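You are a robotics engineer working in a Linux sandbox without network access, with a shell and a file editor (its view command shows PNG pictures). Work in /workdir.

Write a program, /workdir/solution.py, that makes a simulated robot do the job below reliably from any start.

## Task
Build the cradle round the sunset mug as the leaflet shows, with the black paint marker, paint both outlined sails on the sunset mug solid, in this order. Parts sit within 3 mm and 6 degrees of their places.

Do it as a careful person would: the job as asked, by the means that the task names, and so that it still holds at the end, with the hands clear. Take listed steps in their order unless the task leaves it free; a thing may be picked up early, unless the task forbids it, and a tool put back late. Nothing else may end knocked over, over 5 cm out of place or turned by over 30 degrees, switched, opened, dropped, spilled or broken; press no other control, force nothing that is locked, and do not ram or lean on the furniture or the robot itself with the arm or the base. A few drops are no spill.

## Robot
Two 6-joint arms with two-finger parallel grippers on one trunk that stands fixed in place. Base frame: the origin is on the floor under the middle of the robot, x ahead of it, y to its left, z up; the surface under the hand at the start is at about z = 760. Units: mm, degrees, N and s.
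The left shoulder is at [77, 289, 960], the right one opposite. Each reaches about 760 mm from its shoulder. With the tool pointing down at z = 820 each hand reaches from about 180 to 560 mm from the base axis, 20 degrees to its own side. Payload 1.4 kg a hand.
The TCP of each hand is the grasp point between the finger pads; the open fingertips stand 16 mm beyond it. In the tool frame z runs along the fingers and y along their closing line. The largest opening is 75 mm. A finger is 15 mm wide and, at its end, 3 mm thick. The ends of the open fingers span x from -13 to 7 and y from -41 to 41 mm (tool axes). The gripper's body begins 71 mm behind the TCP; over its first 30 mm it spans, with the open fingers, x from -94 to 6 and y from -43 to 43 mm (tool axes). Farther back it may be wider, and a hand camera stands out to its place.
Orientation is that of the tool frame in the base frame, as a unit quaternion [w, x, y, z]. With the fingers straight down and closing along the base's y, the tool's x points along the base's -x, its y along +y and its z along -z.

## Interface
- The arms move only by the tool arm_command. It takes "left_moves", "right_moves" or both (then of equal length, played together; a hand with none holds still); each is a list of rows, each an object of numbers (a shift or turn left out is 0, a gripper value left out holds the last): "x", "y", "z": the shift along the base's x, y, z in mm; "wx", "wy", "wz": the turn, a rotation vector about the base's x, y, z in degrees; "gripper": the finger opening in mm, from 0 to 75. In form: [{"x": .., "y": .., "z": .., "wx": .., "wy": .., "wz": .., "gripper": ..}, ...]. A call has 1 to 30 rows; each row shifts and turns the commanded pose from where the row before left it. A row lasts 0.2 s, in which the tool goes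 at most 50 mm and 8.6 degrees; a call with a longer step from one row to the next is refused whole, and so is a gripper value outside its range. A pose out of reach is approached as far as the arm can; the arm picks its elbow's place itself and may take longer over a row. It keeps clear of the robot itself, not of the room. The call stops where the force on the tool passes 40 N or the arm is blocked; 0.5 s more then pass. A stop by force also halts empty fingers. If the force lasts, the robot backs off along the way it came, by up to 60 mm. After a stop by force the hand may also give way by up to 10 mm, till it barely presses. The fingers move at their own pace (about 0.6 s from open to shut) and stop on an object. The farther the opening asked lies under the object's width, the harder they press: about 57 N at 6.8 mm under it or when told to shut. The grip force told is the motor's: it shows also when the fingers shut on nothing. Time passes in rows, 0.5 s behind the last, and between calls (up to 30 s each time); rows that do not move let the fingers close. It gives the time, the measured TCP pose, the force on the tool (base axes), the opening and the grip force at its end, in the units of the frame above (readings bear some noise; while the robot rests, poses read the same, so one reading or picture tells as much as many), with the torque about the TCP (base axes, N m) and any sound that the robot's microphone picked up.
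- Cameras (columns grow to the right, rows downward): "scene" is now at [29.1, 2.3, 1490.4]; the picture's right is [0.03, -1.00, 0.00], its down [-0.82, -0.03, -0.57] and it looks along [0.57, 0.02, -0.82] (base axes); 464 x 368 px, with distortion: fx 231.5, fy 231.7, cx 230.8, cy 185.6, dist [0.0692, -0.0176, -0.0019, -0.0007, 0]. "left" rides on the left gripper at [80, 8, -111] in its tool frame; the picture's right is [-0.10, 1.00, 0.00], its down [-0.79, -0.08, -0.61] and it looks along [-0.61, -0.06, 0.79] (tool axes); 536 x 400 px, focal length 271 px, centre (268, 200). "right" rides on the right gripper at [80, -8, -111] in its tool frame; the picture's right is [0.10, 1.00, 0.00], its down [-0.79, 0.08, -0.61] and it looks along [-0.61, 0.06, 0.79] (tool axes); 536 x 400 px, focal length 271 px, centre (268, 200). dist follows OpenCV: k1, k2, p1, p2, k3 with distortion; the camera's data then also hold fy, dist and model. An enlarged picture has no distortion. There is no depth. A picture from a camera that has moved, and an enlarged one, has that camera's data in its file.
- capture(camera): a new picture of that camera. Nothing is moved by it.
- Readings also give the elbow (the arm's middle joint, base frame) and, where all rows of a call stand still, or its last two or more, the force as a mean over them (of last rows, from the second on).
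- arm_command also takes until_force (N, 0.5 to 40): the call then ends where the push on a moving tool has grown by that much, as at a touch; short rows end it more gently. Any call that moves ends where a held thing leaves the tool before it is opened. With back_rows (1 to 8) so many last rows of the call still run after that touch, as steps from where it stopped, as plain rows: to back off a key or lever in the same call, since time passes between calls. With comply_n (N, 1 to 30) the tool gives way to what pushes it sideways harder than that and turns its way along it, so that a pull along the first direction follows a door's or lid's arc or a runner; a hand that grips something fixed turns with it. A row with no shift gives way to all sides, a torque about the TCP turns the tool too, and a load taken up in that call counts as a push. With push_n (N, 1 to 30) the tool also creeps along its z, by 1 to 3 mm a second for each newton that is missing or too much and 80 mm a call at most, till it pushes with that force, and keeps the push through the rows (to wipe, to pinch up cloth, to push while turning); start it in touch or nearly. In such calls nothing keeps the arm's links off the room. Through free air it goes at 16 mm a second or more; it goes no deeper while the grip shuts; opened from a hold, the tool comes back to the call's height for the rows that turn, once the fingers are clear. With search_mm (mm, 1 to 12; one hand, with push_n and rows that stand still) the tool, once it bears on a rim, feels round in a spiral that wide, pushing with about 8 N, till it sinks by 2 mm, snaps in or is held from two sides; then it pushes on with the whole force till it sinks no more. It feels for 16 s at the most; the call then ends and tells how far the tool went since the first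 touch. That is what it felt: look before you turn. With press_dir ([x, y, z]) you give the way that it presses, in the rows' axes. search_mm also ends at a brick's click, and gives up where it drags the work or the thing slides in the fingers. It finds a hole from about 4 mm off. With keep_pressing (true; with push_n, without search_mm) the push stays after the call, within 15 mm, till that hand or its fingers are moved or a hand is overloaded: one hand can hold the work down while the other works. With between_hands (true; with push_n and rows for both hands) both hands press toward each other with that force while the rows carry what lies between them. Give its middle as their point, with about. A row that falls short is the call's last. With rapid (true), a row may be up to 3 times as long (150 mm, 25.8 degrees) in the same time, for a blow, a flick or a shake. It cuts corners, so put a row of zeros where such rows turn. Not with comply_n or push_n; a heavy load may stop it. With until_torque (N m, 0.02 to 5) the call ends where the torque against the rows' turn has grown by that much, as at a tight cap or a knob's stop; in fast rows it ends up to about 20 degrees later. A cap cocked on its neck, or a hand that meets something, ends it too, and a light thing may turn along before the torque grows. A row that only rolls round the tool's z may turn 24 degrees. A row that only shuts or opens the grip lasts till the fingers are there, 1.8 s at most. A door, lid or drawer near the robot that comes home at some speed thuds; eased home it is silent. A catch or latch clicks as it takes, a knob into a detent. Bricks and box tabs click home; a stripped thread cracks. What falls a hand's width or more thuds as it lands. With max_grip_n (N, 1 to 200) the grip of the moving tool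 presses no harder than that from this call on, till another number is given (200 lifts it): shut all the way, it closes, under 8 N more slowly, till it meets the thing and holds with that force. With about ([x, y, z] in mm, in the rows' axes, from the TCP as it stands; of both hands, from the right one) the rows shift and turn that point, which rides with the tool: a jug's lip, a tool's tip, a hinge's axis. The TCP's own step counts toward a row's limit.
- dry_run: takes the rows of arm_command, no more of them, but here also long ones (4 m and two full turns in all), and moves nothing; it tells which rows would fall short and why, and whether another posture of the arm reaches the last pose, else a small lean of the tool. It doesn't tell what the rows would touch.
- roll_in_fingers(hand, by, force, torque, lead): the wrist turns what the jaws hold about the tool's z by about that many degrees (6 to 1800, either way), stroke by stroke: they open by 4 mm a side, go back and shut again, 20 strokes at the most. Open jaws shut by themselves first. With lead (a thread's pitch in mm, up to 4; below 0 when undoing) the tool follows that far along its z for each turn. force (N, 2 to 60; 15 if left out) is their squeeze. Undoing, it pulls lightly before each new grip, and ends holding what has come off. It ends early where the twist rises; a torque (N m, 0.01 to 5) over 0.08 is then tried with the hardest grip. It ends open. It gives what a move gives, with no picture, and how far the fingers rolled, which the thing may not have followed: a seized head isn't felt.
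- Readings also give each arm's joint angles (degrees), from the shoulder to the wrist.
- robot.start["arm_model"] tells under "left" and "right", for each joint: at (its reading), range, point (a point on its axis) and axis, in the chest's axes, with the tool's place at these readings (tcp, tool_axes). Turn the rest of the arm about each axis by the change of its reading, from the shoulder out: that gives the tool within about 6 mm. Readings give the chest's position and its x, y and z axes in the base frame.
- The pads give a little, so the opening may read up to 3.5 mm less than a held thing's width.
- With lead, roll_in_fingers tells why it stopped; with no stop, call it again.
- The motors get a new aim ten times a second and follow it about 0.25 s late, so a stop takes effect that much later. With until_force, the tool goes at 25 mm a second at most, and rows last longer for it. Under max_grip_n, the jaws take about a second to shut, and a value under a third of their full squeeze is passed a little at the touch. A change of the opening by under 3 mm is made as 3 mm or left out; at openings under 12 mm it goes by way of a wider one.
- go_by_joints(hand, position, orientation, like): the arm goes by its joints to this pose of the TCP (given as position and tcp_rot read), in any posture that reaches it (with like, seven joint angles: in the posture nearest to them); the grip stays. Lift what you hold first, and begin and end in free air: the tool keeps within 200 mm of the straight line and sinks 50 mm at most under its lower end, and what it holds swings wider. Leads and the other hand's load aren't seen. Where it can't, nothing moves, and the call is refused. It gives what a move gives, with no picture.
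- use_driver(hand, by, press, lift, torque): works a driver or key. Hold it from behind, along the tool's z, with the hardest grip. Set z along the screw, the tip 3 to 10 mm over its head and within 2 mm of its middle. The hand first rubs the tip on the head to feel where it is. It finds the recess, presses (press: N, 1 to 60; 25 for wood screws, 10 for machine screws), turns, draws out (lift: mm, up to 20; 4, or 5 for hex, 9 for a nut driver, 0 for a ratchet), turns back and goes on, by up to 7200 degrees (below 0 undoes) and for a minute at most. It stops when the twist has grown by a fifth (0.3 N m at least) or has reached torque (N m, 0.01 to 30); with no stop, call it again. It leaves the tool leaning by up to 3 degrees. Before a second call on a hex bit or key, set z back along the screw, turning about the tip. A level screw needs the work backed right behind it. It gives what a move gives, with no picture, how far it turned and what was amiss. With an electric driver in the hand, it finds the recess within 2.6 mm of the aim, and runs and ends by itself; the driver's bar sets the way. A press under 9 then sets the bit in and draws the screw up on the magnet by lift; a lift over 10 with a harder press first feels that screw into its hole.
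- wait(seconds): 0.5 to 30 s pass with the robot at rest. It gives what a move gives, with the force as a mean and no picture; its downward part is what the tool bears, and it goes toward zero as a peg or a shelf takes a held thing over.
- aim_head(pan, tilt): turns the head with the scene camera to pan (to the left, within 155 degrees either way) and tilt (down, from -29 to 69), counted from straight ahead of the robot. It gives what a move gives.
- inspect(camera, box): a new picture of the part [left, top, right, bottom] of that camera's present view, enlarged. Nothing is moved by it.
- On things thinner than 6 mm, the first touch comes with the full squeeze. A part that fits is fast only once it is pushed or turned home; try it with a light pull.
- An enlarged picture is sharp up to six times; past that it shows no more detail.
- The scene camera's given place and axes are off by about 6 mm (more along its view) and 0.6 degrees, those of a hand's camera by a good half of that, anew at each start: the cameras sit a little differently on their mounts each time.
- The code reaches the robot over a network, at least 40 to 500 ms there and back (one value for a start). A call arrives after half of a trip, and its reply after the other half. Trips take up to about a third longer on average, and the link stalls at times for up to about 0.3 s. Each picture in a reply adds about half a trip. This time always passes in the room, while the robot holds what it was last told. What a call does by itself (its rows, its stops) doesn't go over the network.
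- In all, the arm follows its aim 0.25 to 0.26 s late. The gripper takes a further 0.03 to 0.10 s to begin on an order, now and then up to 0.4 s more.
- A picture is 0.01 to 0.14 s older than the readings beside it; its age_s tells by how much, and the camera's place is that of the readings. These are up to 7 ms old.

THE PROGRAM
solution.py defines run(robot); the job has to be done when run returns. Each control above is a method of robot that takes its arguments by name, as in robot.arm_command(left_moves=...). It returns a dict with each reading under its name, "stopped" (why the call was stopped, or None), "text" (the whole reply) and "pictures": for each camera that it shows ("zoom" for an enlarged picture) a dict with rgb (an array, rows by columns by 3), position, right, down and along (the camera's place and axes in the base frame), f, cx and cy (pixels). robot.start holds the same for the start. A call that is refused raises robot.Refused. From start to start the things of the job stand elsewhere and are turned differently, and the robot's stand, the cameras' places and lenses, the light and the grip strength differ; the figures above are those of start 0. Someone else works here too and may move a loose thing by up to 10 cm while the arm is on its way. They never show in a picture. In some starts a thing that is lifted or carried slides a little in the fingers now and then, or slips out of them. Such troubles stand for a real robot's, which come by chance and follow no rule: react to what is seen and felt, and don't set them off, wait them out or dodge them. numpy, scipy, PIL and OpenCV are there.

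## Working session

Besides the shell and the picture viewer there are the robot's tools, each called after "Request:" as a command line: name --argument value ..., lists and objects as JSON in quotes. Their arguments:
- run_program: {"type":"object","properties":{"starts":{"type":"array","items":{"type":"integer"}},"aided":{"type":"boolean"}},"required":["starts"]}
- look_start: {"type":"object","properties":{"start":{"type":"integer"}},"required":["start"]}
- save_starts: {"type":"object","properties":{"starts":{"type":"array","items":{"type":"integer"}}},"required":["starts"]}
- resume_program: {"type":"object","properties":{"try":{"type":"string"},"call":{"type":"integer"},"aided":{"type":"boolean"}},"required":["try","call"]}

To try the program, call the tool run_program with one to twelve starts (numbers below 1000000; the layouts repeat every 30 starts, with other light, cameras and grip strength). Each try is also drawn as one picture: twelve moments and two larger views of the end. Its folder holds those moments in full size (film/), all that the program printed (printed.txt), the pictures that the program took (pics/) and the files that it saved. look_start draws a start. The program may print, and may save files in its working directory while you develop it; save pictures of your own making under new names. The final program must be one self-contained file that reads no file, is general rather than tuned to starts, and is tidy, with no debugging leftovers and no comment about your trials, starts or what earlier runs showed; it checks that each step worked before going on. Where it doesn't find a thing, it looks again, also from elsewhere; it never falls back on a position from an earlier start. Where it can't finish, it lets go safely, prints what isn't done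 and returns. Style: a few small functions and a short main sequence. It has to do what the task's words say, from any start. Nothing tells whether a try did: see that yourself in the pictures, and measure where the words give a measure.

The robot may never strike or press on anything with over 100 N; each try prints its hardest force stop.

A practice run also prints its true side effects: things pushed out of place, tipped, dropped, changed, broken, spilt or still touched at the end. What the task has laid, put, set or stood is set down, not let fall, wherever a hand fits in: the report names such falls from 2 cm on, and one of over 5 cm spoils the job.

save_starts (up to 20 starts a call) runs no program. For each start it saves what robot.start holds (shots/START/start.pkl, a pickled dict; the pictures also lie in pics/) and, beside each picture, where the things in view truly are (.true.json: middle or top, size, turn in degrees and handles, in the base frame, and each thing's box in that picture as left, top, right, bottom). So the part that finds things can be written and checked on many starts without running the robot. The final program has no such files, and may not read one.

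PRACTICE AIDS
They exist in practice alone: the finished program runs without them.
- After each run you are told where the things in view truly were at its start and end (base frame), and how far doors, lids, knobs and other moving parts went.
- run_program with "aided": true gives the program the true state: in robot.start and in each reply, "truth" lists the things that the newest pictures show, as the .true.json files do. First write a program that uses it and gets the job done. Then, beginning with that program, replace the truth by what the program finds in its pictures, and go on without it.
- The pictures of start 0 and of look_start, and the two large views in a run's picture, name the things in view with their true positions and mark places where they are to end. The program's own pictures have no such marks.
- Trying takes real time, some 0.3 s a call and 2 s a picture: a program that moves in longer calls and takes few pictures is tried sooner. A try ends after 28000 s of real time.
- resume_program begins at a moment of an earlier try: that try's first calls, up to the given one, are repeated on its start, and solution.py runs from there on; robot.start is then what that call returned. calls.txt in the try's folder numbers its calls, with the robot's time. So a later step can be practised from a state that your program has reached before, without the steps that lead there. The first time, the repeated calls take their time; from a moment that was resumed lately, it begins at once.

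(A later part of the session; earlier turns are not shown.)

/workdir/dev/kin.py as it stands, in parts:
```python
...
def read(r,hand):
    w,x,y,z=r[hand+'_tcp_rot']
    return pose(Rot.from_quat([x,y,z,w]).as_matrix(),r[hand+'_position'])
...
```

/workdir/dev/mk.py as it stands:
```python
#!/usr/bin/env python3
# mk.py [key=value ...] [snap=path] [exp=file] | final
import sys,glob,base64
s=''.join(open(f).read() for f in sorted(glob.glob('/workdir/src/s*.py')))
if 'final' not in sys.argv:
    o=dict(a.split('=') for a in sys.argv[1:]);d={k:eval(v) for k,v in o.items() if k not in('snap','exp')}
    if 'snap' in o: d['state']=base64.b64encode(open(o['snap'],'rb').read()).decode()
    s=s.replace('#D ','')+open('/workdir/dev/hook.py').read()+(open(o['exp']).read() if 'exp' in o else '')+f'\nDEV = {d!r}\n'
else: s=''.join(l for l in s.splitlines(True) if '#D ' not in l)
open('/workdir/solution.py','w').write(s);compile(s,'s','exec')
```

```bash
cd /workdir/dev; grep -v "refit\|insert" ../runs/059_start284/log.txt | head -24 | cut -c1-200; cat ../src/s1_geom.py | head -30; cat chk.py; cat c55.py | head -8; cat t84.py
```

```text
545 1207s survey lost: [] base [389.5 -296.5 88. ]
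549 1218s sits [-0.8 0.3 0.9 0.6 0.5 -0.2]
554 1239s examined peg [-0. -0. -0.1 -0. -0.3 -0.2] off [1.9 -6.3 -3.1] zero [-0. -0. -0.1 0.2 0.6 1.1]
554 1239s SHOVE peg 8.84 [-0. -70. 0.]
558 1259s examined peg [0. 0.2 0.5 -0.1 1. 0. ] off [11.8 -6. 0.4] zero [1. 0.4 -0.5 1.9 -0.9 -0.7]
564 1282s SETBACK no way to take hold of the stop peg
572 1286s survey lost: [] base [389.5 -296.5 88. ]
576 1298s sits [-0.8 0.1 1. 0.6 0.5 -0.2]
578 1308s examined peg [-0.1 0.2 0.4 0.1 0.7 -0.4] off [11.1 -6.8 -0.1] zero [1. 0.4 -0.5 1.9 -0.9 -0.7]
578 1308s PICK peg right cost 17.93 w 14 gc 1.18 final False [254. -388.3 767.4] tilt 18.41 at [-3. 12. 25.] q [-26. 31. 120. 43. 10. -24.] put [290. 0. 767.]
582 1320s miss [-0.2 0.4 0.7] over 2.18 F [0.3, -0.9, 2.5]
585 1324s grasped 12.60 [0.6 -0.2 0.8 -0.1 0.1 0. ]
608 1362s survey lost: [] base [389.5 -296.5 88. ]
612 1372s sits [-0.8 0.3 0.9 0.5 0.5 -0.2]
614 1381s examined peg [-0.1 -0. 0.2 -0.2 -0.1 -0.8] off [17.9 -7.2 -0. ] zero [1. 0.4 -0.5 1.9 -1. -0.7]
614 1381s PICK peg right cost 12.80 w 14 gc 2.01 final True [290.8 1.2 767.2] tilt 29.75 at [0. 12. 27.] q [47. 23. 130. 2. 20. -37.] put [380.5 -353. 805. ]
618 1392s miss [-2.2 -1.7 -0.9] over 0.00 F [-0.4, -1.2, 1.8]
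619 1398s miss [0.4 -0.3 -0.7] over 0.00 F [1.5, 0.6, 2.4]
622 1402s grasped 12.60 [0.5 -0.2 -2.4 -0.3 0.3 -0.4]
643 1451s sits [0. 0.3 0.7 -0.8 1.5 0.1]
643 1451s SEATED peg
651 1458s survey lost: [] base [389.5 -296.5 88. ]
653 1469s examined rest [0. -0.1 0.2 0.3 -0.6 -0.3] off [-3.3 -2.7 5.9] zero [-0. -0. -0.1 0.2 0.6 1.1]
653 1469s PICK rest left cost 6.96 w 24 gc 0.03 final False [433.7 307.1 803.2] tilt 0.67 at [0. 0. 26.] q [1. 39. 88. 52. -0. -2.] put [290. 0. 793.]
"""Builds the mug cradle as its leaflet shows, then paints the mug's two sails solid.

Things are found by fitting their shapes to pictures: roughly in the head camera, exactly in the
camera of the hand that works on them. Lengths are in mm, angles in degrees, poses 4 x 4 matrices.
"""
from collections import namedtuple
from contextlib import suppress
from functools import cached_property
from itertools import product

import cv2
import numpy as np
from numpy.linalg import inv, norm
from scipy.spatial import ConvexHull
from scipy.spatial.transform import Rotation

TABLE = 760.0
SIDE = {"left": 1, "right": -1}
X, Y, Z = np.eye(3)
SIGHT = np.array([-.58, 0, .81])  # from a hand's camera to its TCP, in the tool's axes


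class Setback(Exception):
    """A step did not work out; it may after a fresh look."""


# ---------------------------------------------------------------- poses

def shift(*p):
    T = np.eye(4)
import numpy as np,sys
NOM=[(-7,31),(-7,-29),(-7,56.8),(-7,-56.8),(-64,-31),(63,-12),(63,-12),(-28,0)]
def chk(name,base,yaw,pts):
    pts=np.array(pts,float);best=None
    for dy in np.linspace(-.5,.5,11):
        a=np.radians(yaw+dy);R=np.array([[np.cos(a),-np.sin(a)],[np.sin(a),np.cos(a)]])
        N=np.array(NOM)@R.T+base;e=np.linalg.norm(pts[:,None]-N,axis=2).min(1)
        if best is None or (e**2).sum()<(best**2).sum(): best=e
    print(name,best.round(1),'max %.1f'%best.max())
from chk import chk
chk(210,(395,-305),-1,[(389,-274),(388,-334),(387,-361),(388,-248),(330,-334),(458,-317),(458,-317),(367,-303)])
chk(211,(415,-308),-2,[(410,-278),(408,-338),(406,-364),(410,-251),(350,-337),(478,-322),(477,-322),(388,-307)])
chk(212,(414,-300),-2,[(409,-269),(407,-328),(405,-356),(409,-243),(349,-328),(477,-314),(477,-314),(387,-299)])
chk(213,(417,-297),-3,[(411,-266),(408,-326),(407,-353),(412,-240),(351,-325),(479,-312),(479,-311),(388,-296)])
chk(214,(399,-297),-4,[(394,-266),(390,-325),(388,-354),(395,-240),(333,-325),(461,-313),(461,-313),(371,-296)])
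chk(215,(404,-298),-3,[(399,-267),(396,-326),(394,-354),(400,-241),(339,-325),(466,-313),(466,-312),(377,-297)])
chk(216,(414,-303),-1,[(406,-332),(407,-272),(405,-360),(407,-246),(349,-332),(476,-315),(476,-315),(386,-303)])
# last tight zoom of the sails in final-build runs
exec(open('load.py').read())
import sys,glob,json
ims=[]
for d in [d for g in sys.argv[1:] for d in sorted(glob.glob('/workdir/runs/'+g))]:
    F=sorted(glob.glob(d+'/pics/*_zoom.json'),key=lambda f:int(f.split('/')[-1].split('_')[0]))[-70:]
    fs=np.array([(j:=json.load(open(f)))['f']*(j['position'][2]<1300) for f in F]);k=np.flatnonzero(fs>.8*fs.max())[-1]
    im=loadpic(F[k][:-5])['rgb'];im=cv2.resize(im,None,fx=400/max(im.shape[:2]),fy=400/max(im.shape[:2]),interpolation=cv2.INTER_AREA)
    cv2.putText(im,d[-3:],(5,20),0,.6,(255,0,255),2);ims.append(im)
sheet(ims,4)
```

```bash
cd /workdir && cat src/s8_paint.py
```

```text
# ---------------------------------------------------------------- painting

# The mug's print, along its axis and round it toward the handle: the sails' outlines and the horizon.
SAILS = [[(-20.6, -2.8), (-21.3, -9.8), (-17.5, -10), (-15, -9.2), (-12, -8.3), (-9.5, -7.2), (-3, -3.8), (3.7, 1.2), (3.4, 1.8),
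          (-4.5, -1.1), (-11.6, -2.6), (-17, -2.8)],
         [(-20.2, -.5), (-12.5, -.1), (-3, .8), (.5, .9), (.5, 1.7), (-5, 1.7), (-9, 1.9), (-13, 2.7), (-17, 4), (-20.8, 5.6)]]
HORIZON = [(-6.4, -15), (-6.4, 11)]
CHART, CHART_SIZE, DOTS = np.array([-26, -15]), (260, 350), 10  # the print's unrolled part: corner, pixels, pixels a mm
MIDDLE = (180, 130)
NIB, NIB_RADIUS, LINE_WIDTH, PITCH = (0, 0, 64.2), .8, 1.4, .8
SWEEP, DIP, SWING = np.eye(6)[[0, 3, 4]]  # the joints that paint
PRESS = .9  # degrees by which the wrist is asked to dip beyond the glaze
EASE = -.3  # the same while the nib is pushed outward, when it would dig in
BRACE = np.array([0, .22, .25, 0, 0, 0])  # what shoulder and elbow give under that push


def on_mug(pixels, lift=0.):
    u, w = np.moveaxis(np.asarray(pixels) / DOTS + CHART, -1, 0)
    return np.stack([(41 + lift) * np.sin(w / 41), (41 + lift) * np.cos(w / 41), u], -1)


def on_chart(places):
    return np.int32((places - CHART) * DOTS + .5)


def best_shift(pattern, image, reach=25):
    """By how many pixels a pattern must be moved to match an image of its size."""
    scores = cv2.matchTemplate(np.float32(image), np.float32(pattern[reach:-reach, reach:-reach]), cv2.TM_CCORR)
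    return np.array(cv2.minMaxLoc(cv2.GaussianBlur(scores, (0, 0), 4))[3]) - reach


class Pen:
    """Moves the held marker's nib by three joints alone, so that the others' friction keeps them still.

    The first joint sweeps it along the mug. The soft wrist rests it on the glaze and swings it from row to row."""

    def __init__(self, arm, bench, mug):
        self.arm, self.mug, self.cradle = arm, mug, bench.but(bench.the(MUG))
        self.down, self.depth = False, 0
        arm.offset = arm.calibrated_offset
        travel(arm, bench, self.stance(MIDDLE, 25))
        gauge(arm, bench)

    def stance(self, pixel, height):
        """The tool's pose with the nib over a place, seen from the side, ahead of the wrist and a little beside it."""
        arm, point = self.arm, apply(self.mug.pose, on_mug(pixel, height))
        nib = apply(arm.held.pose, NIB)
        aside = turn("y", 12 - np.degrees(np.arctan2(nib[0] + 44, nib[2] + 166.3))) @ shift(-nib)
        return pointing(point, arm.bearing(point), 40, 81) @ aside

    def poise(self, pixel):
        """Brings the nib high over a place, and eases the joints so that none is about to slip."""
        arm = self.arm
        self.look()
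        joints = arm.joints(self.stance(pixel, NIB_RADIUS)) - 4.5 * DIP
        arm.follow(Leg(joints - 1.5, 6), Leg(joints, 3))
        #D LOG('  poise', arm.joints(arm.pose) - joints, 'fr', arm.friction, 'drift', arm.drift)
        arm.learn(joints)
        arm.lean *= 0
        self.command, self.pivot, self.path = solve_joints(arm.aim, arm.shoulder), arm.shoulder + arm.offset, []
        self.move(np.full(6, -.35))
        self.free_lag = self.wrist_lag()

    def look(self):
        """Finds the mug and the marker in a new picture, and from them where the nib is or would land."""
        arm, mug = self.arm, self.mug
        before = arm.pose @ arm.held.pose
        view = arm.look(np.vstack([mug.corners, apply(before, ring(8, 20 * Z, 4))]), 4)
        held, marker = best_fit(MARKER, before, view, (.3, .1, .3, .2, .4, .2), arm.hiders(), arm.pose, 2)
        if held < .78:
            held, marker = best_fit(MARKER, before, view, (3, .3, 3, .5, 6, .5), arm.hiders(), arm.pose)
        hiders = self.cradle + arm.hiders() + [Thing(MARKER, marker)]
        share, seen = best_fit(MUG, mug.pose, view, (1, 1, 1, .05, 1, .05), hiders, tries=3)
        if min(held, share) < .4:
            raise Setback("the marker or the mug is not seen where it should be")
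        arm.held.pose, riding = inv(arm.pose) @ [marker, seen]
        arm.zero = arm.zero + gap(mug.pose, seen)[4] * DIP
        arm.offset = arm.offset + spot(mug.pose - arm.pose @ riding)
        self.locate(apply(arm.pose @ arm.held.pose, NIB))
        #D _Dev.view = view; _Dev.rec.append(dict(call=_Dev.calls, cam=view.pose, seen=seen, command=solve_joints(arm.aim, arm.shoulder), marker=marker, held=arm.held.pose, down=self.down, q=solve_joints(arm.reading, arm.shoulder), nib=apply(inv(mug.pose), self.nib), depth=self.depth, drop=self.drop, shares=(held, share)))

    def locate(self, nib):
        """A picture tells the nib's depth poorly; while it is down, the glaze tells it."""
        arm = self.arm
        ray = unit(nib - spot(arm.pose @ arm.camera))
        if self.down:
            if abs(self.way_to_glaze(nib, ray)) > 4:
                raise Setback("the nib is off the glaze")
            self.depth = self.way_to_glaze(nib, ray)
        self.moves = arm.jacobian(arm.joints(arm.pose), nib)[:3]
        self.drop = self.way_to_glaze(nib + self.depth * ray, self.moves @ DIP)
        self.nib = nib + self.depth * ray + self.drop * self.moves @ DIP
        if self.down:
            x, y, z = apply(inv(self.mug.pose), self.nib)
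            self.path.append((z, 41 * np.arctan2(x, y)))

    def way_to_glaze(self, point, direction):
        """How many times direction takes the nib from point to the glaze, or nearest to it."""
        p, d = apply(inv(self.mug.pose), point)[:2], (direction @ self.mug.pose[:3, :3])[:2]
        return (-p @ d - np.sqrt(max(0, (p @ d) ** 2 - d @ d * (p @ p - (41 + NIB_RADIUS) ** 2)))) / (d @ d)

    def polar(self, points):
        """How far round the shoulder, and how far from it."""
        x, y, _ = (points - self.pivot).T
        return np.stack([WORK_REACH * np.arctan2(y, x), np.hypot(x, y)], -1)

    def places(self, pixels):
        return self.polar(apply(self.mug.pose, on_mug(pixels, NIB_RADIUS)))

    @property
    def at(self):
        return self.polar(self.nib)

    def wrist_lag(self):
        return (self.command - solve_joints(self.arm.reading, self.arm.shoulder))[3]

    def move(self, change, look=True):
        """Changes the joints' commands gently, keeping the nib's push on the glaze as it was."""
        arm, rows = self.arm, []
        if self.down:
            change = change + (self.free_lag + (EASE if change @ SWING > 0 else PRESS) - self.wrist_lag()) * DIP
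        count = int(abs(change).max() / .35) + 1
        for _ in range(count):
            self.command += change / count
            rows += arm.rows_to(arm.chain(self.command)[0])
        arm.send(rows + [{"x": 0}])
        if look:
            self.look()

    def play(self, way):
        """The part of its play that the first joint's command can safely cross to turn this way."""
        turned, self.arm.lean[0] = way - self.arm.lean[0], way
        return turned * (self.arm.friction[0] + BACKLASH[0]) / 2

    def sweep(self, to_go):
        """Sweeps the nib as far as to_go() tells, in ever smaller steps since it goes in jerks."""
        way = np.sign(to_go())
        for longest in range(3, 40, 2):
            if way * to_go() < .9:
                break
            step = np.clip(way * to_go() - 2, .6, longest if self.down else 2)
            self.move((self.play(way) + way * np.degrees(step / WORK_REACH)) * SWEEP)

    def row(self, area, outward=0):
        """How far beside the nib its row in an area begins and ends, or the row so much farther out."""
        off = abs(area[:, 1] - self.at[1] - outward)
        row = np.sort(area[off < off.min() + .15, 0]) - self.at[0]
        return min(np.split(row, 1 + np.flatnonzero(np.diff(row) > 10)), key=lambda part: abs(part).min())[[0, -1]]

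    def off_rows(self, area):
        return abs(area[:, 1] - self.at[1]).min()

    def swing(self, outward):
        """Takes the nib about so much farther from the shoulder, and some times as far to the left."""
        moved = self.nib + self.moves @ SWING
        gain = self.polar(moved + self.way_to_glaze(moved, self.moves @ DIP) * self.moves @ DIP)[1] - self.at[1]
        if gain < .3:
            raise Setback("the wrist cannot swing the nib that far")
        self.move(np.clip(outward / gain, -1, 1) * SWING)

    def land(self, goal):
        self.move((self.drop - 1.4) * DIP)
        for _ in range(12):
            if abs(goal[1] - self.at[1]) > .6:
                self.swing(.8 * (goal[1] - self.at[1]))
            elif abs(goal[0] - self.at[0]) > 1.4:
                self.sweep(lambda: goal[0] - self.at[0])
        if norm(goal - self.at) > 2:
            raise Setback("the nib would land in the wrong place")
        self.down = True
        self.move(self.drop * DIP + BRACE)
        #D LOG('  landed', self.at - goal, 'depth', self.depth, 'lag', self.wrist_lag() - self.free_lag)
        if goal[1] - self.at[1] > 1.7:
            raise Setback("the nib has landed short")

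    def lift(self):
        if self.down:
            self.down = False
            self.move(self.play(0) * SWEEP, look=False)
        self.move(-4.5 * DIP - BRACE, look=False)

    def hatch(self, area):
        """Paints rows from where the nib is across the greater part of an area."""
        way = 1 if np.median(area[:, 1]) > self.at[1] else -1
        for _ in range(30):
            if norm(area - self.at, axis=1).min() > 5:
                raise Setback("the nib has left the sail")
            if self.off_rows(area) < .6:
                for side in (way, -way):
                    self.sweep(lambda: side * max(0, *side * self.row(area)) * (self.off_rows(area) < .9))
            left = (way * (area[:, 1] - self.at[1])).max()
            if left < .65:
                break
            step = way * min(PITCH, left - .3)
            self.sweep(lambda: np.clip(0, *self.row(area, step) - 1.5 * way))  # so that the swing ends in the area
            self.swing(step)


class Sails:
    """Where the sails are on the chart, where the nib has been, and how far beside that its paint lands (slip).

    A bare patch under speck square mm is not worth another landing."""

    def __init__(self):
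        self.mug, self.masks, self.solid, self.speck = None, None, False, .6
        self.traced, self.slip = np.zeros(CHART_SIZE, np.uint8), np.array([-9, -5])

    def colour(self, pen):
        """How colourful the chart looks with the nib out of the way."""
        pen.poise(MIDDLE)
        points = apply(pen.mug.pose, on_mug(np.dstack(np.indices(CHART_SIZE)[::-1])))
        view = pen.arm.look(np.vstack(points), 1)
        #D _Dev.zoom = view
        colour = np.ptp(sample(cv2.GaussianBlur(view.image, (0, 0), .7), view.project(points)), axis=2)
        return colour / np.median(colour)

    def find(self, pen):
        self.unpainted = self.colour(pen)
        lines = cv2.polylines(0 * self.traced, [on_chart(line) for line in SAILS + [HORIZON]], True, 1, 5)
        by = best_shift(lines, np.arctan(5 * (cv2.GaussianBlur(self.unpainted, (0, 0), 12) - self.unpainted)))
        self.masks = [cv2.erode(cv2.fillPoly(0 * self.traced, [on_chart(sail + by / DOTS)], 1), disc(1)) for sail in SAILS]
        #D LOG('outline', by); _chart(self, pen)

    def bare_patch(self, pen):
        """The largest patch of the sails without paint. Where the print is dark itself, the nib's path tells."""
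        painted, telling = self.colour(pen) < .45 * self.unpainted, self.unpainted > .3
        if (painted & telling).sum() > 3 * DOTS ** 2:
            self.slip = best_shift(self.traced, telling * (painted - .5))
        painted = np.where(telling, painted, np.roll(self.traced, self.slip, (1, 0)) > 0)
        bare = cv2.morphologyEx(sum(self.masks) * ~painted, cv2.MORPH_OPEN, np.ones((3, 3)))
        _, labels = cv2.connectedComponents(cv2.morphologyEx(bare, cv2.MORPH_CLOSE, np.ones((1, 41))) * sum(self.masks))
        #D LOG('bare', [round(float((bare * m).sum() / m.sum()), 3) for m in self.masks], 'slip', self.slip); _chart(self, pen, bare)
        return bare * (labels == 1 + np.bincount(labels[bare > 0], minlength=2)[1:].argmax())

    def cover(self, pen, patch):
        """Lands the nib well inside the sail, near the patch's far end since it is best drawn inward, and hatches."""
        sail, area = max(self.masks, key=lambda mask: (mask * patch).sum()), 0 * patch
        inland = cv2.distanceTransform(sail, cv2.DIST_L2, 5)[sail > 0]
        inside, patch = (np.argwhere(mask)[:, ::-1] for mask in (sail, patch))
        far_end = patch[patch[:, 1] < patch[0, 1] + 2 * DOTS, 0].mean(), patch[0, 1]
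        start = inside[np.argmax(inland.clip(0, 11) - .05 * norm(inside - far_end, axis=1))]
        fill(area, np.vstack([patch, start + ring(3, 0)[:, :2]]), 1)
        area = sail * cv2.dilate(area, np.ones((1, 5 * DOTS + 1)))  # the nib needs room to swing from row to row
        pen.poise(start - self.slip)
        with suppress(Setback):
            pen.land(pen.places(start - self.slip))
            pen.hatch(pen.places(np.argwhere(area)[:, ::-1] - self.slip))
        pen.lift()
        if pen.path:
            cv2.polylines(self.traced, [on_chart(pen.path)], False, 1, round(LINE_WIDTH * DOTS))

    def paint(self, arms, bench):
        """Takes the marker and fills bare patches till none is left; tells whether the sails were solid."""
        if self.solid or not take_marker(arms, bench, True):
            return self.solid
        pen = Pen(arms[1], bench, bench.the(MUG))
        sight(pen.arm, bench, pen.mug)
        pen.mug = self.mug = Thing(MUG, moved_to((self.mug or pen.mug).pose, spot(pen.mug.pose)))
        if not self.masks:
            self.find(pen)
        for _ in range(14):
            patch = self.bare_patch(pen) if self.traced.any() else cv2.erode(self.masks[0], disc(27))
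            self.solid = patch.sum() < self.speck * DOTS ** 2
            if self.solid:
                break
            self.speck += .12
            self.cover(pen, patch)
        pen.arm.go(shift(30 * Z) @ pen.arm.pose)
```

```bash
cd /workdir/dev && python mk.py final && cd .. && cp -r src src_060 && grep -n "DEV\|LOG\|#D\|_Dev\|open(\|pickle\|truth" solution.py; python - <<'E'
import ast,builtins,time,re
src=open('/workdir/solution.py').read();t=ast.parse(src)
t0=time.time();g={};exec(compile(src,'solution','exec'),g);print('import',round(time.time()-t0,1),'s; lines',src.count('\n'))
bound={n.id for n in ast.walk(t) if isinstance(n,ast.Name) and not isinstance(n.ctx,ast.Load)}|{a.arg for a in ast.walk(t) if isinstance(a,ast.arg)}|{n.name for n in ast.walk(t) if isinstance(n,(ast.FunctionDef,ast.ClassDef))}
print('undefined',{n.id for n in ast.walk(t) if isinstance(n,ast.Name) and n.id not in g and n.id not in bound and not hasattr(builtins,n.id)})
print('unused',[k for k in bound|set(g) if len(re.findall(r'\b'+k+r'\b',src))==1])
print('longest',max(map(len,src.split('\n'))))
E
md5sum solution.py
```

```text
import 1.4 s; lines 1871
undefined {'setback'}
unused []
longest 142
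d289fab7c468483e6b745c01dc50e424  solution.py
```

Request:
run_program --starts '[225,226,227,228,229,230,231,232]'

```text
start 225: the program ran to its end; ended at 2470 s after 1123 calls; force stops 0; side effects: none; picture: runs/060_start225/film.png
truly, at the start (base frame, mm): vee block middle [427.0, 196.0, 792.0], turned -88.0 degrees; vee block middle [479.0, 197.0, 792.0], turned -88.0 degrees; stop peg middle [455.0, 118.0, 802.0], turned -88.0 degrees; stop peg middle [456.0, 74.0, 802.0], turned -88.0 degrees; stop peg middle [457.0, 30.0, 802.0], turned -88.0 degrees; hand rest middle [450.0, 273.0, 803.0], turned -88.0 degrees; cork pad middle [407.0, 78.0, 781.0], turned -178.0 degrees; sunset mug middle [590.0, -65.0, 792.0], turned -83.0 degrees; black paint marker middle [470.0, -145.0, 766.0], turned 136.0 degrees; small ware board middle [453.0, 178.0, 770.0], turned -88.0 degrees; cradle base middle [575.0, -255.0, 771.0], turned -90.0 degrees; wheel head middle [615.0, 250.0, 816.0], turned to -0.0 degrees (shut 0.0, open 360.0); banding wheel middle [615.0, 250.0, 780.0], turned -90.0 degrees; cap of the black marker middle [450.0, -464.0, 766.0], turned -73.0 degrees
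truly, at the end (base frame, mm): vee block middle [385.0, -267.0, 795.0], turned 177.0 degrees; vee block middle [382.0, -326.0, 795.0], turned -3.0 degrees; stop peg middle [455.0, 118.0, 802.0], turned -88.0 degrees; stop peg middle [456.0, 74.0, 802.0], turned -88.0 degrees; stop peg middle [325.0, -325.0, 805.0], turned -117.0 degrees; hand rest middle [450.0, 273.0, 803.0], turned -88.0 degrees; cork pad middle [407.0, 78.0, 781.0], turned -178.0 degrees; sunset mug middle [311.0, 10.0, 792.0], turned -120.0 degrees; black paint marker middle [299.0, -519.0, 766.0], turned -30.0 degrees; cap of the black marker middle [450.0, -464.0, 766.0], turned -73.0 degrees; test tile middle [480.0, -590.0, 763.0], turned -82.0 degrees; sponge middle [460.0, -750.0, 776.0]; cradle base middle [391.0, -298.0, 771.0], turned -3.0 degrees; hair dryer middle [553.0, 505.0, 789.0], turned -152.0 degrees
truly, parts that move: wheel head turns from 0 (shut) to 360 (open) degrees: -0 at the start, -0 to -0 on the way, -0 at the end; hair dryer switch slides from 0 (shut) to 16 (open) mm: -0 at the start, -0 to -0 on the way, -0 at the end; nib of the black marker slides from 0 (shut) to 3 (open) mm: -0 at the start, -0 to -0 on the way, -0 at the end
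 again: the sunset mug is not where it was
Trying again: the sunset mug is not where it was
Trying again: the sunset mug is not where it was
Trying again: the sunset mug is not where it was
Trying again: the sunset mug is not where it was
Trying again: the sunset mug is not where it was
Trying again: the sunset mug is not where it was
Trying again: the sunset mug is not where it was
Trying again: the sunset mug is not where it was
Trying again: the sunset mug is not where it was
Trying again: the sunset mug is not where it was
Trying again: the sunset mug is not where it was
Trying again: the sunset mug is not where it was
Trying again: the sunset mug is not where it was
Trying again: the sunset mug is not where it was
Trying again: the sunset mug is not where it was
Trying again: the sunset mug is not where it was
Trying again: the sunset mug is not where it was
Trying again: the sunset mug is not where it was
Trying again: the sunset mug is not where it was
Trying again: the sunset mug is not where it was
Trying again: the sunset mug is not where it was
Trying again: the sunset mug is not where it was
Trying again: the sunset mug is not where it was
Trying again: the sunset mug is not where it was
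Trying again: the sunset mug is not where it was
Trying again: the sunset mug is not where it was
Trying again: the sunset mug is not where it was
Trying again: the sunset mug is not where it was
Trying again: the sunset mug is not where it was
Trying again: the sunset mug is not where it was
Trying again: the sunset mug is not where it was
Trying again: the sunset mug is not where it was
Trying again: the sunset mug is not where it was
Trying again: the sunset mug is not where it was
Trying again: the sunset mug is not where it was
Trying again: the sunset mug is not where it was
Trying again: the sunset mug is not where it was
Trying again: the sunset mug is not where it was
Trying again: the sunset mug is not where it was
Trying again: the sunset mug is not where it was
Trying again: the sunset mug is not where it was
Trying again: the sunset mug is not where it was
Trying again: the sunset mug is not where it was
Trying again: the sunset mug is not where it was
Trying again: the sunset mug is not where it was
Trying again: the sunset mug is not where it was
Trying again: the sunset mug is not where it was
Trying again: the sunset mug is not where it was
Not done: the cradle is not complete and the sails are not painted (the sunset mug is not where it was).

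start 226: the program ran to its end; ended at 2207 s after 1455 calls; force stops 0; side effects: none; picture: runs/060_start226/film.png
truly, at the start (base frame, mm): vee block middle [469.0, 138.0, 792.0], turned -90.0 degrees; vee block middle [521.0, 138.0, 792.0], turned -90.0 degrees; stop peg middle [495.0, 60.0, 802.0], turned -90.0 degrees; stop peg middle [495.0, 16.0, 802.0], turned -90.0 degrees; stop peg middle [495.0, -28.0, 802.0], turned -90.0 degrees; hand rest middle [495.0, 215.0, 803.0], turned -90.0 degrees; cork pad middle [559.0, 307.0, 772.0], turned 48.0 degrees; sunset mug middle [640.0, -115.0, 792.0], turned -83.0 degrees; black paint marker middle [532.0, -157.0, 766.0], turned 159.0 degrees; small ware board middle [495.0, 120.0, 770.0], turned -90.0 degrees; hair dryer middle [603.0, 455.0, 789.0], turned -152.0 degrees; cradle base middle [625.0, -305.0, 771.0], turned -90.0 degrees
truly, at the end (base frame, mm): vee block middle [410.0, -275.0, 795.0], turned 176.0 degrees; vee block middle [406.0, -334.0, 795.0], turned -4.0 degrees; stop peg middle [403.0, -362.0, 805.0], turned -177.0 degrees; stop peg middle [412.0, -249.0, 805.0], turned 1.0 degrees; stop peg middle [349.0, -332.0, 805.0], turned -120.0 degrees; hand rest middle [478.0, -323.0, 806.0], turned -5.0 degrees; cork pad middle [477.0, -323.0, 842.0], turned -5.0 degrees; sunset mug middle [387.0, -303.0, 844.0], turned -4.0 degrees; black paint marker middle [347.0, -518.0, 766.0], turned 150.0 degrees; cradle base middle [415.0, -306.0, 771.0], turned -4.0 degrees; test tile middle [530.0, -640.0, 763.0], turned -82.0 degrees; sponge middle [510.0, -800.0, 776.0]; hair dryer middle [603.0, 455.0, 789.0], turned -152.0 degrees
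truly, parts that move: wheel head turns from 0 (shut) to 360 (open) degrees: -0 at the start, -0 to -0 on the way, -0 at the end; nib of the black marker slides from 0 (shut) to 3 (open) mm: -0 at the start, -0 to -0 on the way, -0 at the end; hair dryer switch slides from 0 (shut) to 16 (open) mm: -0 at the start, -0 to -0 on the way, -0 at the end
Trying again: the black paint marker is not seen where it should be
The cradle is built and both sails are painted solid.

start 227: the program ran to its end; ended at 1768 s after 1351 calls; force stops 0; side effects: none; picture: runs/060_start227/film.png
truly, at the start (base frame, mm): vee block middle [430.0, 137.0, 792.0], turned -90.0 degrees; vee block middle [482.0, 137.0, 792.0], turned -90.0 degrees; stop peg middle [456.0, 59.0, 802.0], turned -90.0 degrees; stop peg middle [456.0, 15.0, 802.0], turned -90.0 degrees; stop peg middle [456.0, -29.0, 802.0], turned -90.0 degrees; hand rest middle [436.0, 217.0, 803.0], turned -66.0 degrees; cork pad middle [382.0, 325.0, 771.0], turned -71.0 degrees; sunset mug middle [590.0, -115.0, 792.0], turned -83.0 degrees; black paint marker middle [427.0, -193.0, 766.0], turned 151.0 degrees; hair dryer middle [553.0, 455.0, 789.0], turned -152.0 degrees; small ware board middle [456.0, 119.0, 770.0], turned -90.0 degrees; hair dryer switch middle [598.0, 446.0, 805.0], slid to -0.0 (shut 0.0, open 16.0); cradle base middle [575.0, -305.0, 771.0], turned -90.0 degrees
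truly, at the end (base frame, mm): vee block middle [377.0, -267.0, 795.0], turned 179.0 degrees; vee block middle [376.0, -327.0, 795.0], turned -1.0 degrees; stop peg middle [375.0, -355.0, 805.0], turned -106.0 degrees; stop peg middle [377.0, -241.0, 805.0], turned 63.0 degrees; stop peg middle [318.0, -328.0, 805.0], turned -127.0 degrees; hand rest middle [446.0, -312.0, 806.0], turned -1.0 degrees; cork pad middle [445.0, -312.0, 842.0], turned -2.0 degrees; sunset mug middle [356.0, -298.0, 844.0], turned -1.0 degrees; black paint marker middle [318.0, -522.0, 766.0], turned 150.0 degrees; test tile middle [480.0, -640.0, 763.0], turned -82.0 degrees; cap of the black marker middle [492.0, -505.0, 766.0], turned -57.0 degrees; cradle base middle [384.0, -298.0, 771.0], turned -1.0 degrees; hair dryer middle [553.0, 455.0, 789.0], turned -152.0 degrees; sponge middle [460.0, -800.0, 776.0]
truly, parts that move: hair dryer switch slides from 0 (shut) to 16 (open) mm: -0 at the start, -0 to -0 on the way, -0 at the end; wheel head turns from 0 (shut) to 360 (open) degrees: -0 at the start, -0 to -0 on the way, -0 at the end; nib of the black marker slides from 0 (shut) to 3 (open) mm: -0 at the start, -0 to -0 on the way, -0 at the end
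The cradle is built and both sails are painted solid.

start 228: the program ran to its end; ended at 2059 s after 1396 calls; force stops 0; side effects: none; picture: runs/060_start228/film.png
truly, at the start (base frame, mm): vee block middle [469.0, 138.0, 792.0], turned -90.0 degrees; vee block middle [521.0, 138.0, 792.0], turned -90.0 degrees; stop peg middle [495.0, 60.0, 802.0], turned -90.0 degrees; stop peg middle [495.0, 16.0, 802.0], turned -90.0 degrees; stop peg middle [495.0, -28.0, 802.0], turned -90.0 degrees; hand rest middle [425.0, 194.0, 793.0], turned -18.0 degrees; cork pad middle [544.0, 236.0, 781.0], turned -30.0 degrees; sunset mug middle [640.0, -115.0, 792.0], turned -83.0 degrees; black paint marker middle [503.0, -224.0, 766.0], turned 157.0 degrees; hair dryer middle [603.0, 455.0, 789.0], turned -152.0 degrees; small ware board middle [495.0, 120.0, 770.0], turned -90.0 degrees; hair dryer switch middle [648.0, 446.0, 805.0], slid to -0.0 (shut 0.0, open 16.0); cradle base middle [625.0, -305.0, 771.0], turned -90.0 degrees
truly, at the end (base frame, mm): vee block middle [407.0, -273.0, 795.0], turned -1.0 degrees; vee block middle [405.0, -333.0, 795.0], turned -1.0 degrees; stop peg middle [405.0, -360.0, 805.0], turned -168.0 degrees; stop peg middle [408.0, -247.0, 805.0], turned 41.0 degrees; stop peg middle [348.0, -333.0, 805.0], turned -107.0 degrees; hand rest middle [476.0, -317.0, 806.0], turned -1.0 degrees; cork pad middle [475.0, -317.0, 842.0], turned -2.0 degrees; sunset mug middle [385.0, -303.0, 844.0], turned -1.0 degrees; black paint marker middle [342.0, -517.0, 766.0], turned -30.0 degrees; cradle base middle [414.0, -304.0, 771.0], turned -1.0 degrees; test tile middle [530.0, -640.0, 763.0], turned -82.0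 degrees; hair dryer middle [603.0, 455.0, 789.0], turned -152.0 degrees; sponge middle [510.0, -800.0, 776.0]
truly, parts that move: hair dryer switch slides from 0 (shut) to 16 (open) mm: -0 at the start, -0 to -0 on the way, -0 at the end; wheel head turns from 0 (shut) to 360 (open) degrees: -0 at the start, -0 to -0 on the way, -0 at the end; nib of the black marker slides from 0 (shut) to 3 (open) mm: -0 at the start, -0 to -0 on the way, -0 at the end
Trying again: the right arm stopped in row 14 (right hand): the held thing left the tool; the commanded pose is now the measured one
The cradle is built and both sails are painted solid.

start 229: the program ran to its end; ended at 2140 s after 1228 calls; force stops 0; side effects: none; picture: runs/060_start229/film.png
truly, at the start (base frame, mm): vee block middle [415.0, 131.0, 792.0], turned -94.0 degrees; vee block middle [466.0, 128.0, 792.0], turned -94.0 degrees; stop peg middle [436.0, 52.0, 802.0], turned -94.0 degrees; stop peg middle [433.0, 8.0, 802.0], turned -94.0 degrees; stop peg middle [430.0, -36.0, 802.0], turned -94.0 degrees; hand rest middle [424.0, 227.0, 803.0], turned 82.0 degrees; cork pad middle [381.0, 279.0, 776.0], turned 96.0 degrees; sunset mug middle [590.0, -115.0, 792.0], turned -83.0 degrees; black paint marker middle [445.0, -153.0, 766.0], turned 155.0 degrees; small ware board middle [439.0, 111.0, 770.0], turned -94.0 degrees; cradle base middle [575.0, -305.0, 771.0], turned -90.0 degrees; wheel head middle [615.0, 200.0, 816.0], turned to -0.0 degrees (shut 0.0, open 360.0); banding wheel middle [615.0, 200.0, 780.0], turned -90.0 degrees; cap of the black marker middle [532.0, -460.0, 766.0], turned -53.0 degrees
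truly, at the end (base frame, mm): vee block middle [408.0, -283.0, 795.0], turned 174.0 degrees; vee block middle [402.0, -342.0, 795.0], turned -6.0 degrees; stop peg middle [399.0, -370.0, 805.0], turned -124.0 degrees; stop peg middle [410.0, -257.0, 805.0], turned 48.0 degrees; stop peg middle [345.0, -339.0, 805.0], turned -91.0 degrees; hand rest middle [473.0, -332.0, 806.0], turned -6.0 degrees; cork pad middle [472.0, -332.0, 842.0], turned 174.0 degrees; sunset mug middle [384.0, -310.0, 844.0], turned -6.0 degrees; black paint marker middle [344.0, -528.0, 766.0], turned -30.0 degrees; test tile middle [480.0, -640.0, 763.0], turned -82.0 degrees; cradle base middle [412.0, -314.0, 771.0], turned -6.0 degrees; hair dryer middle [553.0, 455.0, 789.0], turned -152.0 degrees; sponge middle [460.0, -800.0, 776.0]; cap of the black marker middle [532.0, -460.0, 766.0], turned -53.0 degrees
truly, parts that move: wheel head turns from 0 (shut) to 360 (open) degrees: -0 at the start, -0 to -0 on the way, -0 at the end; hair dryer switch slides from 0 (shut) to 16 (open) mm: -0 at the start, -0 to -0 on the way, -0 at the end; nib of the black marker slides from 0 (shut) to 3 (open) mm: -0 at the start, -0 to -0 on the way, -0 at the end
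The cradle is built and both sails are painted solid.

start 230: the program ran to its end; ended at 2559 s after 1560 calls; force stops 0; side effects: none; picture: runs/060_start230/film.png
truly, at the start (base frame, mm): vee block middle [481.0, 34.0, 792.0], turned -90.0 degrees; vee block middle [533.0, 34.0, 792.0], turned -90.0 degrees; stop peg middle [506.0, -44.0, 802.0], turned -90.0 degrees; stop peg middle [506.0, -88.0, 802.0], turned -90.0 degrees; stop peg middle [506.0, -132.0, 802.0], turned -90.0 degrees; hand rest middle [507.0, 111.0, 803.0], turned -90.0 degrees; cork pad middle [508.0, 169.0, 781.0], turned -90.0 degrees; sunset mug middle [640.0, -215.0, 792.0], turned -83.0 degrees; black paint marker middle [498.0, -262.0, 766.0], turned 142.0 degrees; hair dryer middle [603.0, 355.0, 789.0], turned -152.0 degrees; small ware board middle [507.0, 16.0, 770.0], turned -90.0 degrees; hair dryer switch middle [648.0, 346.0, 805.0], slid to -0.0 (shut 0.0, open 16.0); cradle base middle [625.0, -405.0, 771.0], turned -90.0 degrees
truly, at the end (base frame, mm): vee block middle [399.0, -335.0, 795.0], turned -3.0 degrees; vee block middle [402.0, -275.0, 795.0], turned -3.0 degrees; stop peg middle [398.0, -363.0, 805.0], turned 38.0 degrees; stop peg middle [402.0, -249.0, 805.0], turned 74.0 degrees; stop peg middle [342.0, -334.0, 805.0], turned -118.0 degrees; hand rest middle [470.0, -320.0, 806.0], turned 178.0 degrees; cork pad middle [470.0, -319.0, 842.0], turned -3.0 degrees; sunset mug middle [380.0, -305.0, 844.0], turned -3.0 degrees; black paint marker middle [334.0, -514.0, 766.0], turned 150.0 degrees; cap of the black marker middle [513.0, -582.0, 766.0], turned -66.0 degrees; cradle base middle [407.0, -306.0, 771.0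], turned -2.0 degrees; test tile middle [530.0, -740.0, 763.0], turned -82.0 degrees
truly, parts that move: hair dryer switch slides from 0 (shut) to 16 (open) mm: -0 at the start, -0 to -0 on the way, -0 at the end; wheel head turns from 0 (shut) to 360 (open) degrees: -0 at the start, -0 to -0 on the way, -0 at the end; nib of the black marker slides from 0 (shut) to 3 (open) mm: -0 at the start, -0 to 0.6 on the way, -0 at the end
Trying again: the fingers missed the vee block
The cradle is built and both sails are painted solid.

start 231: the program ran to its end; ended at 2137 s after 1397 calls; force stops 0; side effects: none; picture: runs/060_start231/film.png
truly, at the start (base frame, mm): vee block middle [417.0, 136.0, 792.0], turned -90.0 degrees; vee block middle [469.0, 136.0, 792.0], turned -90.0 degrees; stop peg middle [444.0, 58.0, 802.0], turned -90.0 degrees; stop peg middle [444.0, 14.0, 802.0], turned -90.0 degrees; stop peg middle [444.0, -30.0, 802.0], turned -90.0 degrees; hand rest middle [408.0, 221.0, 803.0], turned -86.0 degrees; cork pad middle [504.0, 251.0, 777.0], turned -82.0 degrees; sunset mug middle [590.0, -115.0, 792.0], turned -83.0 degrees; black paint marker middle [471.0, -187.0, 766.0], turned 146.0 degrees; hair dryer middle [553.0, 455.0, 789.0], turned -152.0 degrees; small ware board middle [443.0, 118.0, 770.0], turned -90.0 degrees; hair dryer switch middle [598.0, 446.0, 805.0], slid to -0.0 (shut 0.0, open 16.0); cradle base middle [575.0, -305.0, 771.0], turned -90.0 degrees
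truly, at the end (base frame, mm): vee block middle [393.0, -271.0, 795.0], turned 178.0 degrees; vee block middle [391.0, -331.0, 795.0], turned -2.0 degrees; stop peg middle [390.0, -360.0, 805.0], turned 30.0 degrees; stop peg middle [394.0, -246.0, 805.0], turned 56.0 degrees; stop peg middle [334.0, -331.0, 805.0], turned -121.0 degrees; hand rest middle [461.0, -316.0, 806.0], turned -2.0 degrees; cork pad middle [461.0, -316.0, 842.0], turned 177.0 degrees; sunset mug middle [371.0, -300.0, 844.0], turned -2.0 degrees; black paint marker middle [336.0, -514.0, 766.0], turned 150.0 degrees; test tile middle [480.0, -640.0, 763.0], turned -82.0 degrees; cap of the black marker middle [508.0, -504.0, 766.0], turned -62.0 degrees; cradle base middle [399.0, -302.0, 771.0], turned -2.0 degrees; hair dryer middle [553.0, 455.0, 789.0], turned -152.0 degrees; sponge middle [460.0, -800.0, 776.0]
truly, parts that move: hair dryer switch slides from 0 (shut) to 16 (open) mm: -0 at the start, -0 to -0 on the way, -0 at the end; wheel head turns from 0 (shut) to 360 (open) degrees: -0 at the start, -0 to -0 on the way, -0 at the end; nib of the black marker slides from 0 (shut) to 3 (open) mm: -0 at the start, -0 to -0 on the way, -0 at the end
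The cradle is built and both sails are painted solid.

start 232: the program ran to its end; ended at 1966 s after 1179 calls; force stops 0; side effects: none; picture: runs/060_start232/film.png
truly, at the start (base frame, mm): vee block middle [419.0, 136.0, 792.0], turned -90.0 degrees; vee block middle [471.0, 136.0, 792.0], turned -90.0 degrees; stop peg middle [444.0, 58.0, 802.0], turned -90.0 degrees; stop peg middle [444.0, 14.0, 802.0], turned -90.0 degrees; stop peg middle [444.0, -30.0, 802.0], turned -90.0 degrees; hand rest middle [402.0, 6.0, 803.0], turned 12.0 degrees; cork pad middle [407.0, 322.0, 772.0], turned -15.0 degrees; sunset mug middle [590.0, -115.0, 792.0], turned -83.0 degrees; black paint marker middle [394.0, -155.0, 766.0], turned 160.0 degrees; small ware board middle [445.0, 118.0, 770.0], turned -90.0 degrees; wheel head middle [615.0, 200.0, 816.0], turned to -0.0 degrees (shut 0.0, open 360.0); banding wheel middle [615.0, 200.0, 780.0], turned -90.0 degrees; cradle base middle [575.0, -305.0, 771.0], turned -90.0 degrees; cap of the black marker middle [505.0, -454.0, 766.0], turned -49.0 degrees
truly, at the end (base frame, mm): vee block middle [383.0, -272.0, 795.0], turned 177.0 degrees; vee block middle [381.0, -332.0, 795.0], turned -3.0 degrees; stop peg middle [379.0, -360.0, 805.0], turned 23.0 degrees; stop peg middle [384.0, -246.0, 805.0], turned 55.0 degrees; stop peg middle [324.0, -331.0, 805.0], turned -107.0 degrees; hand rest middle [452.0, -318.0, 806.0], turned -3.0 degrees; cork pad middle [452.0, -319.0, 842.0], turned 176.0 degrees; sunset mug middle [361.0, -301.0, 844.0], turned -3.0 degrees; black paint marker middle [329.0, -508.0, 766.0], turned 150.0 degrees; test tile middle [480.0, -640.0, 763.0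], turned -82.0 degrees; cradle base middle [389.0, -303.0, 771.0], turned -3.0 degrees; cap of the black marker middle [505.0, -454.0, 766.0], turned -49.0 degrees; sponge middle [460.0, -800.0, 776.0]; hair dryer middle [553.0, 455.0, 789.0], turned -152.0 degrees
truly, parts that move: wheel head turns from 0 (shut) to 360 (open) degrees: -0 at the start, -0 to -0 on the way, -0 at the end; hair dryer switch slides from 0 (shut) to 16 (open) mm: -0 at the start, -0 to -0 on the way, -0 at the end; nib of the black marker slides from 0 (shut) to 3 (open) mm: -0 at the start, -0 to -0 on the way, -0 at the end
Trying again: the fingers missed the sunset mug
Trying again: the cork pad is not seen where it should be
The cradle is built and both sails are painted solid.
```

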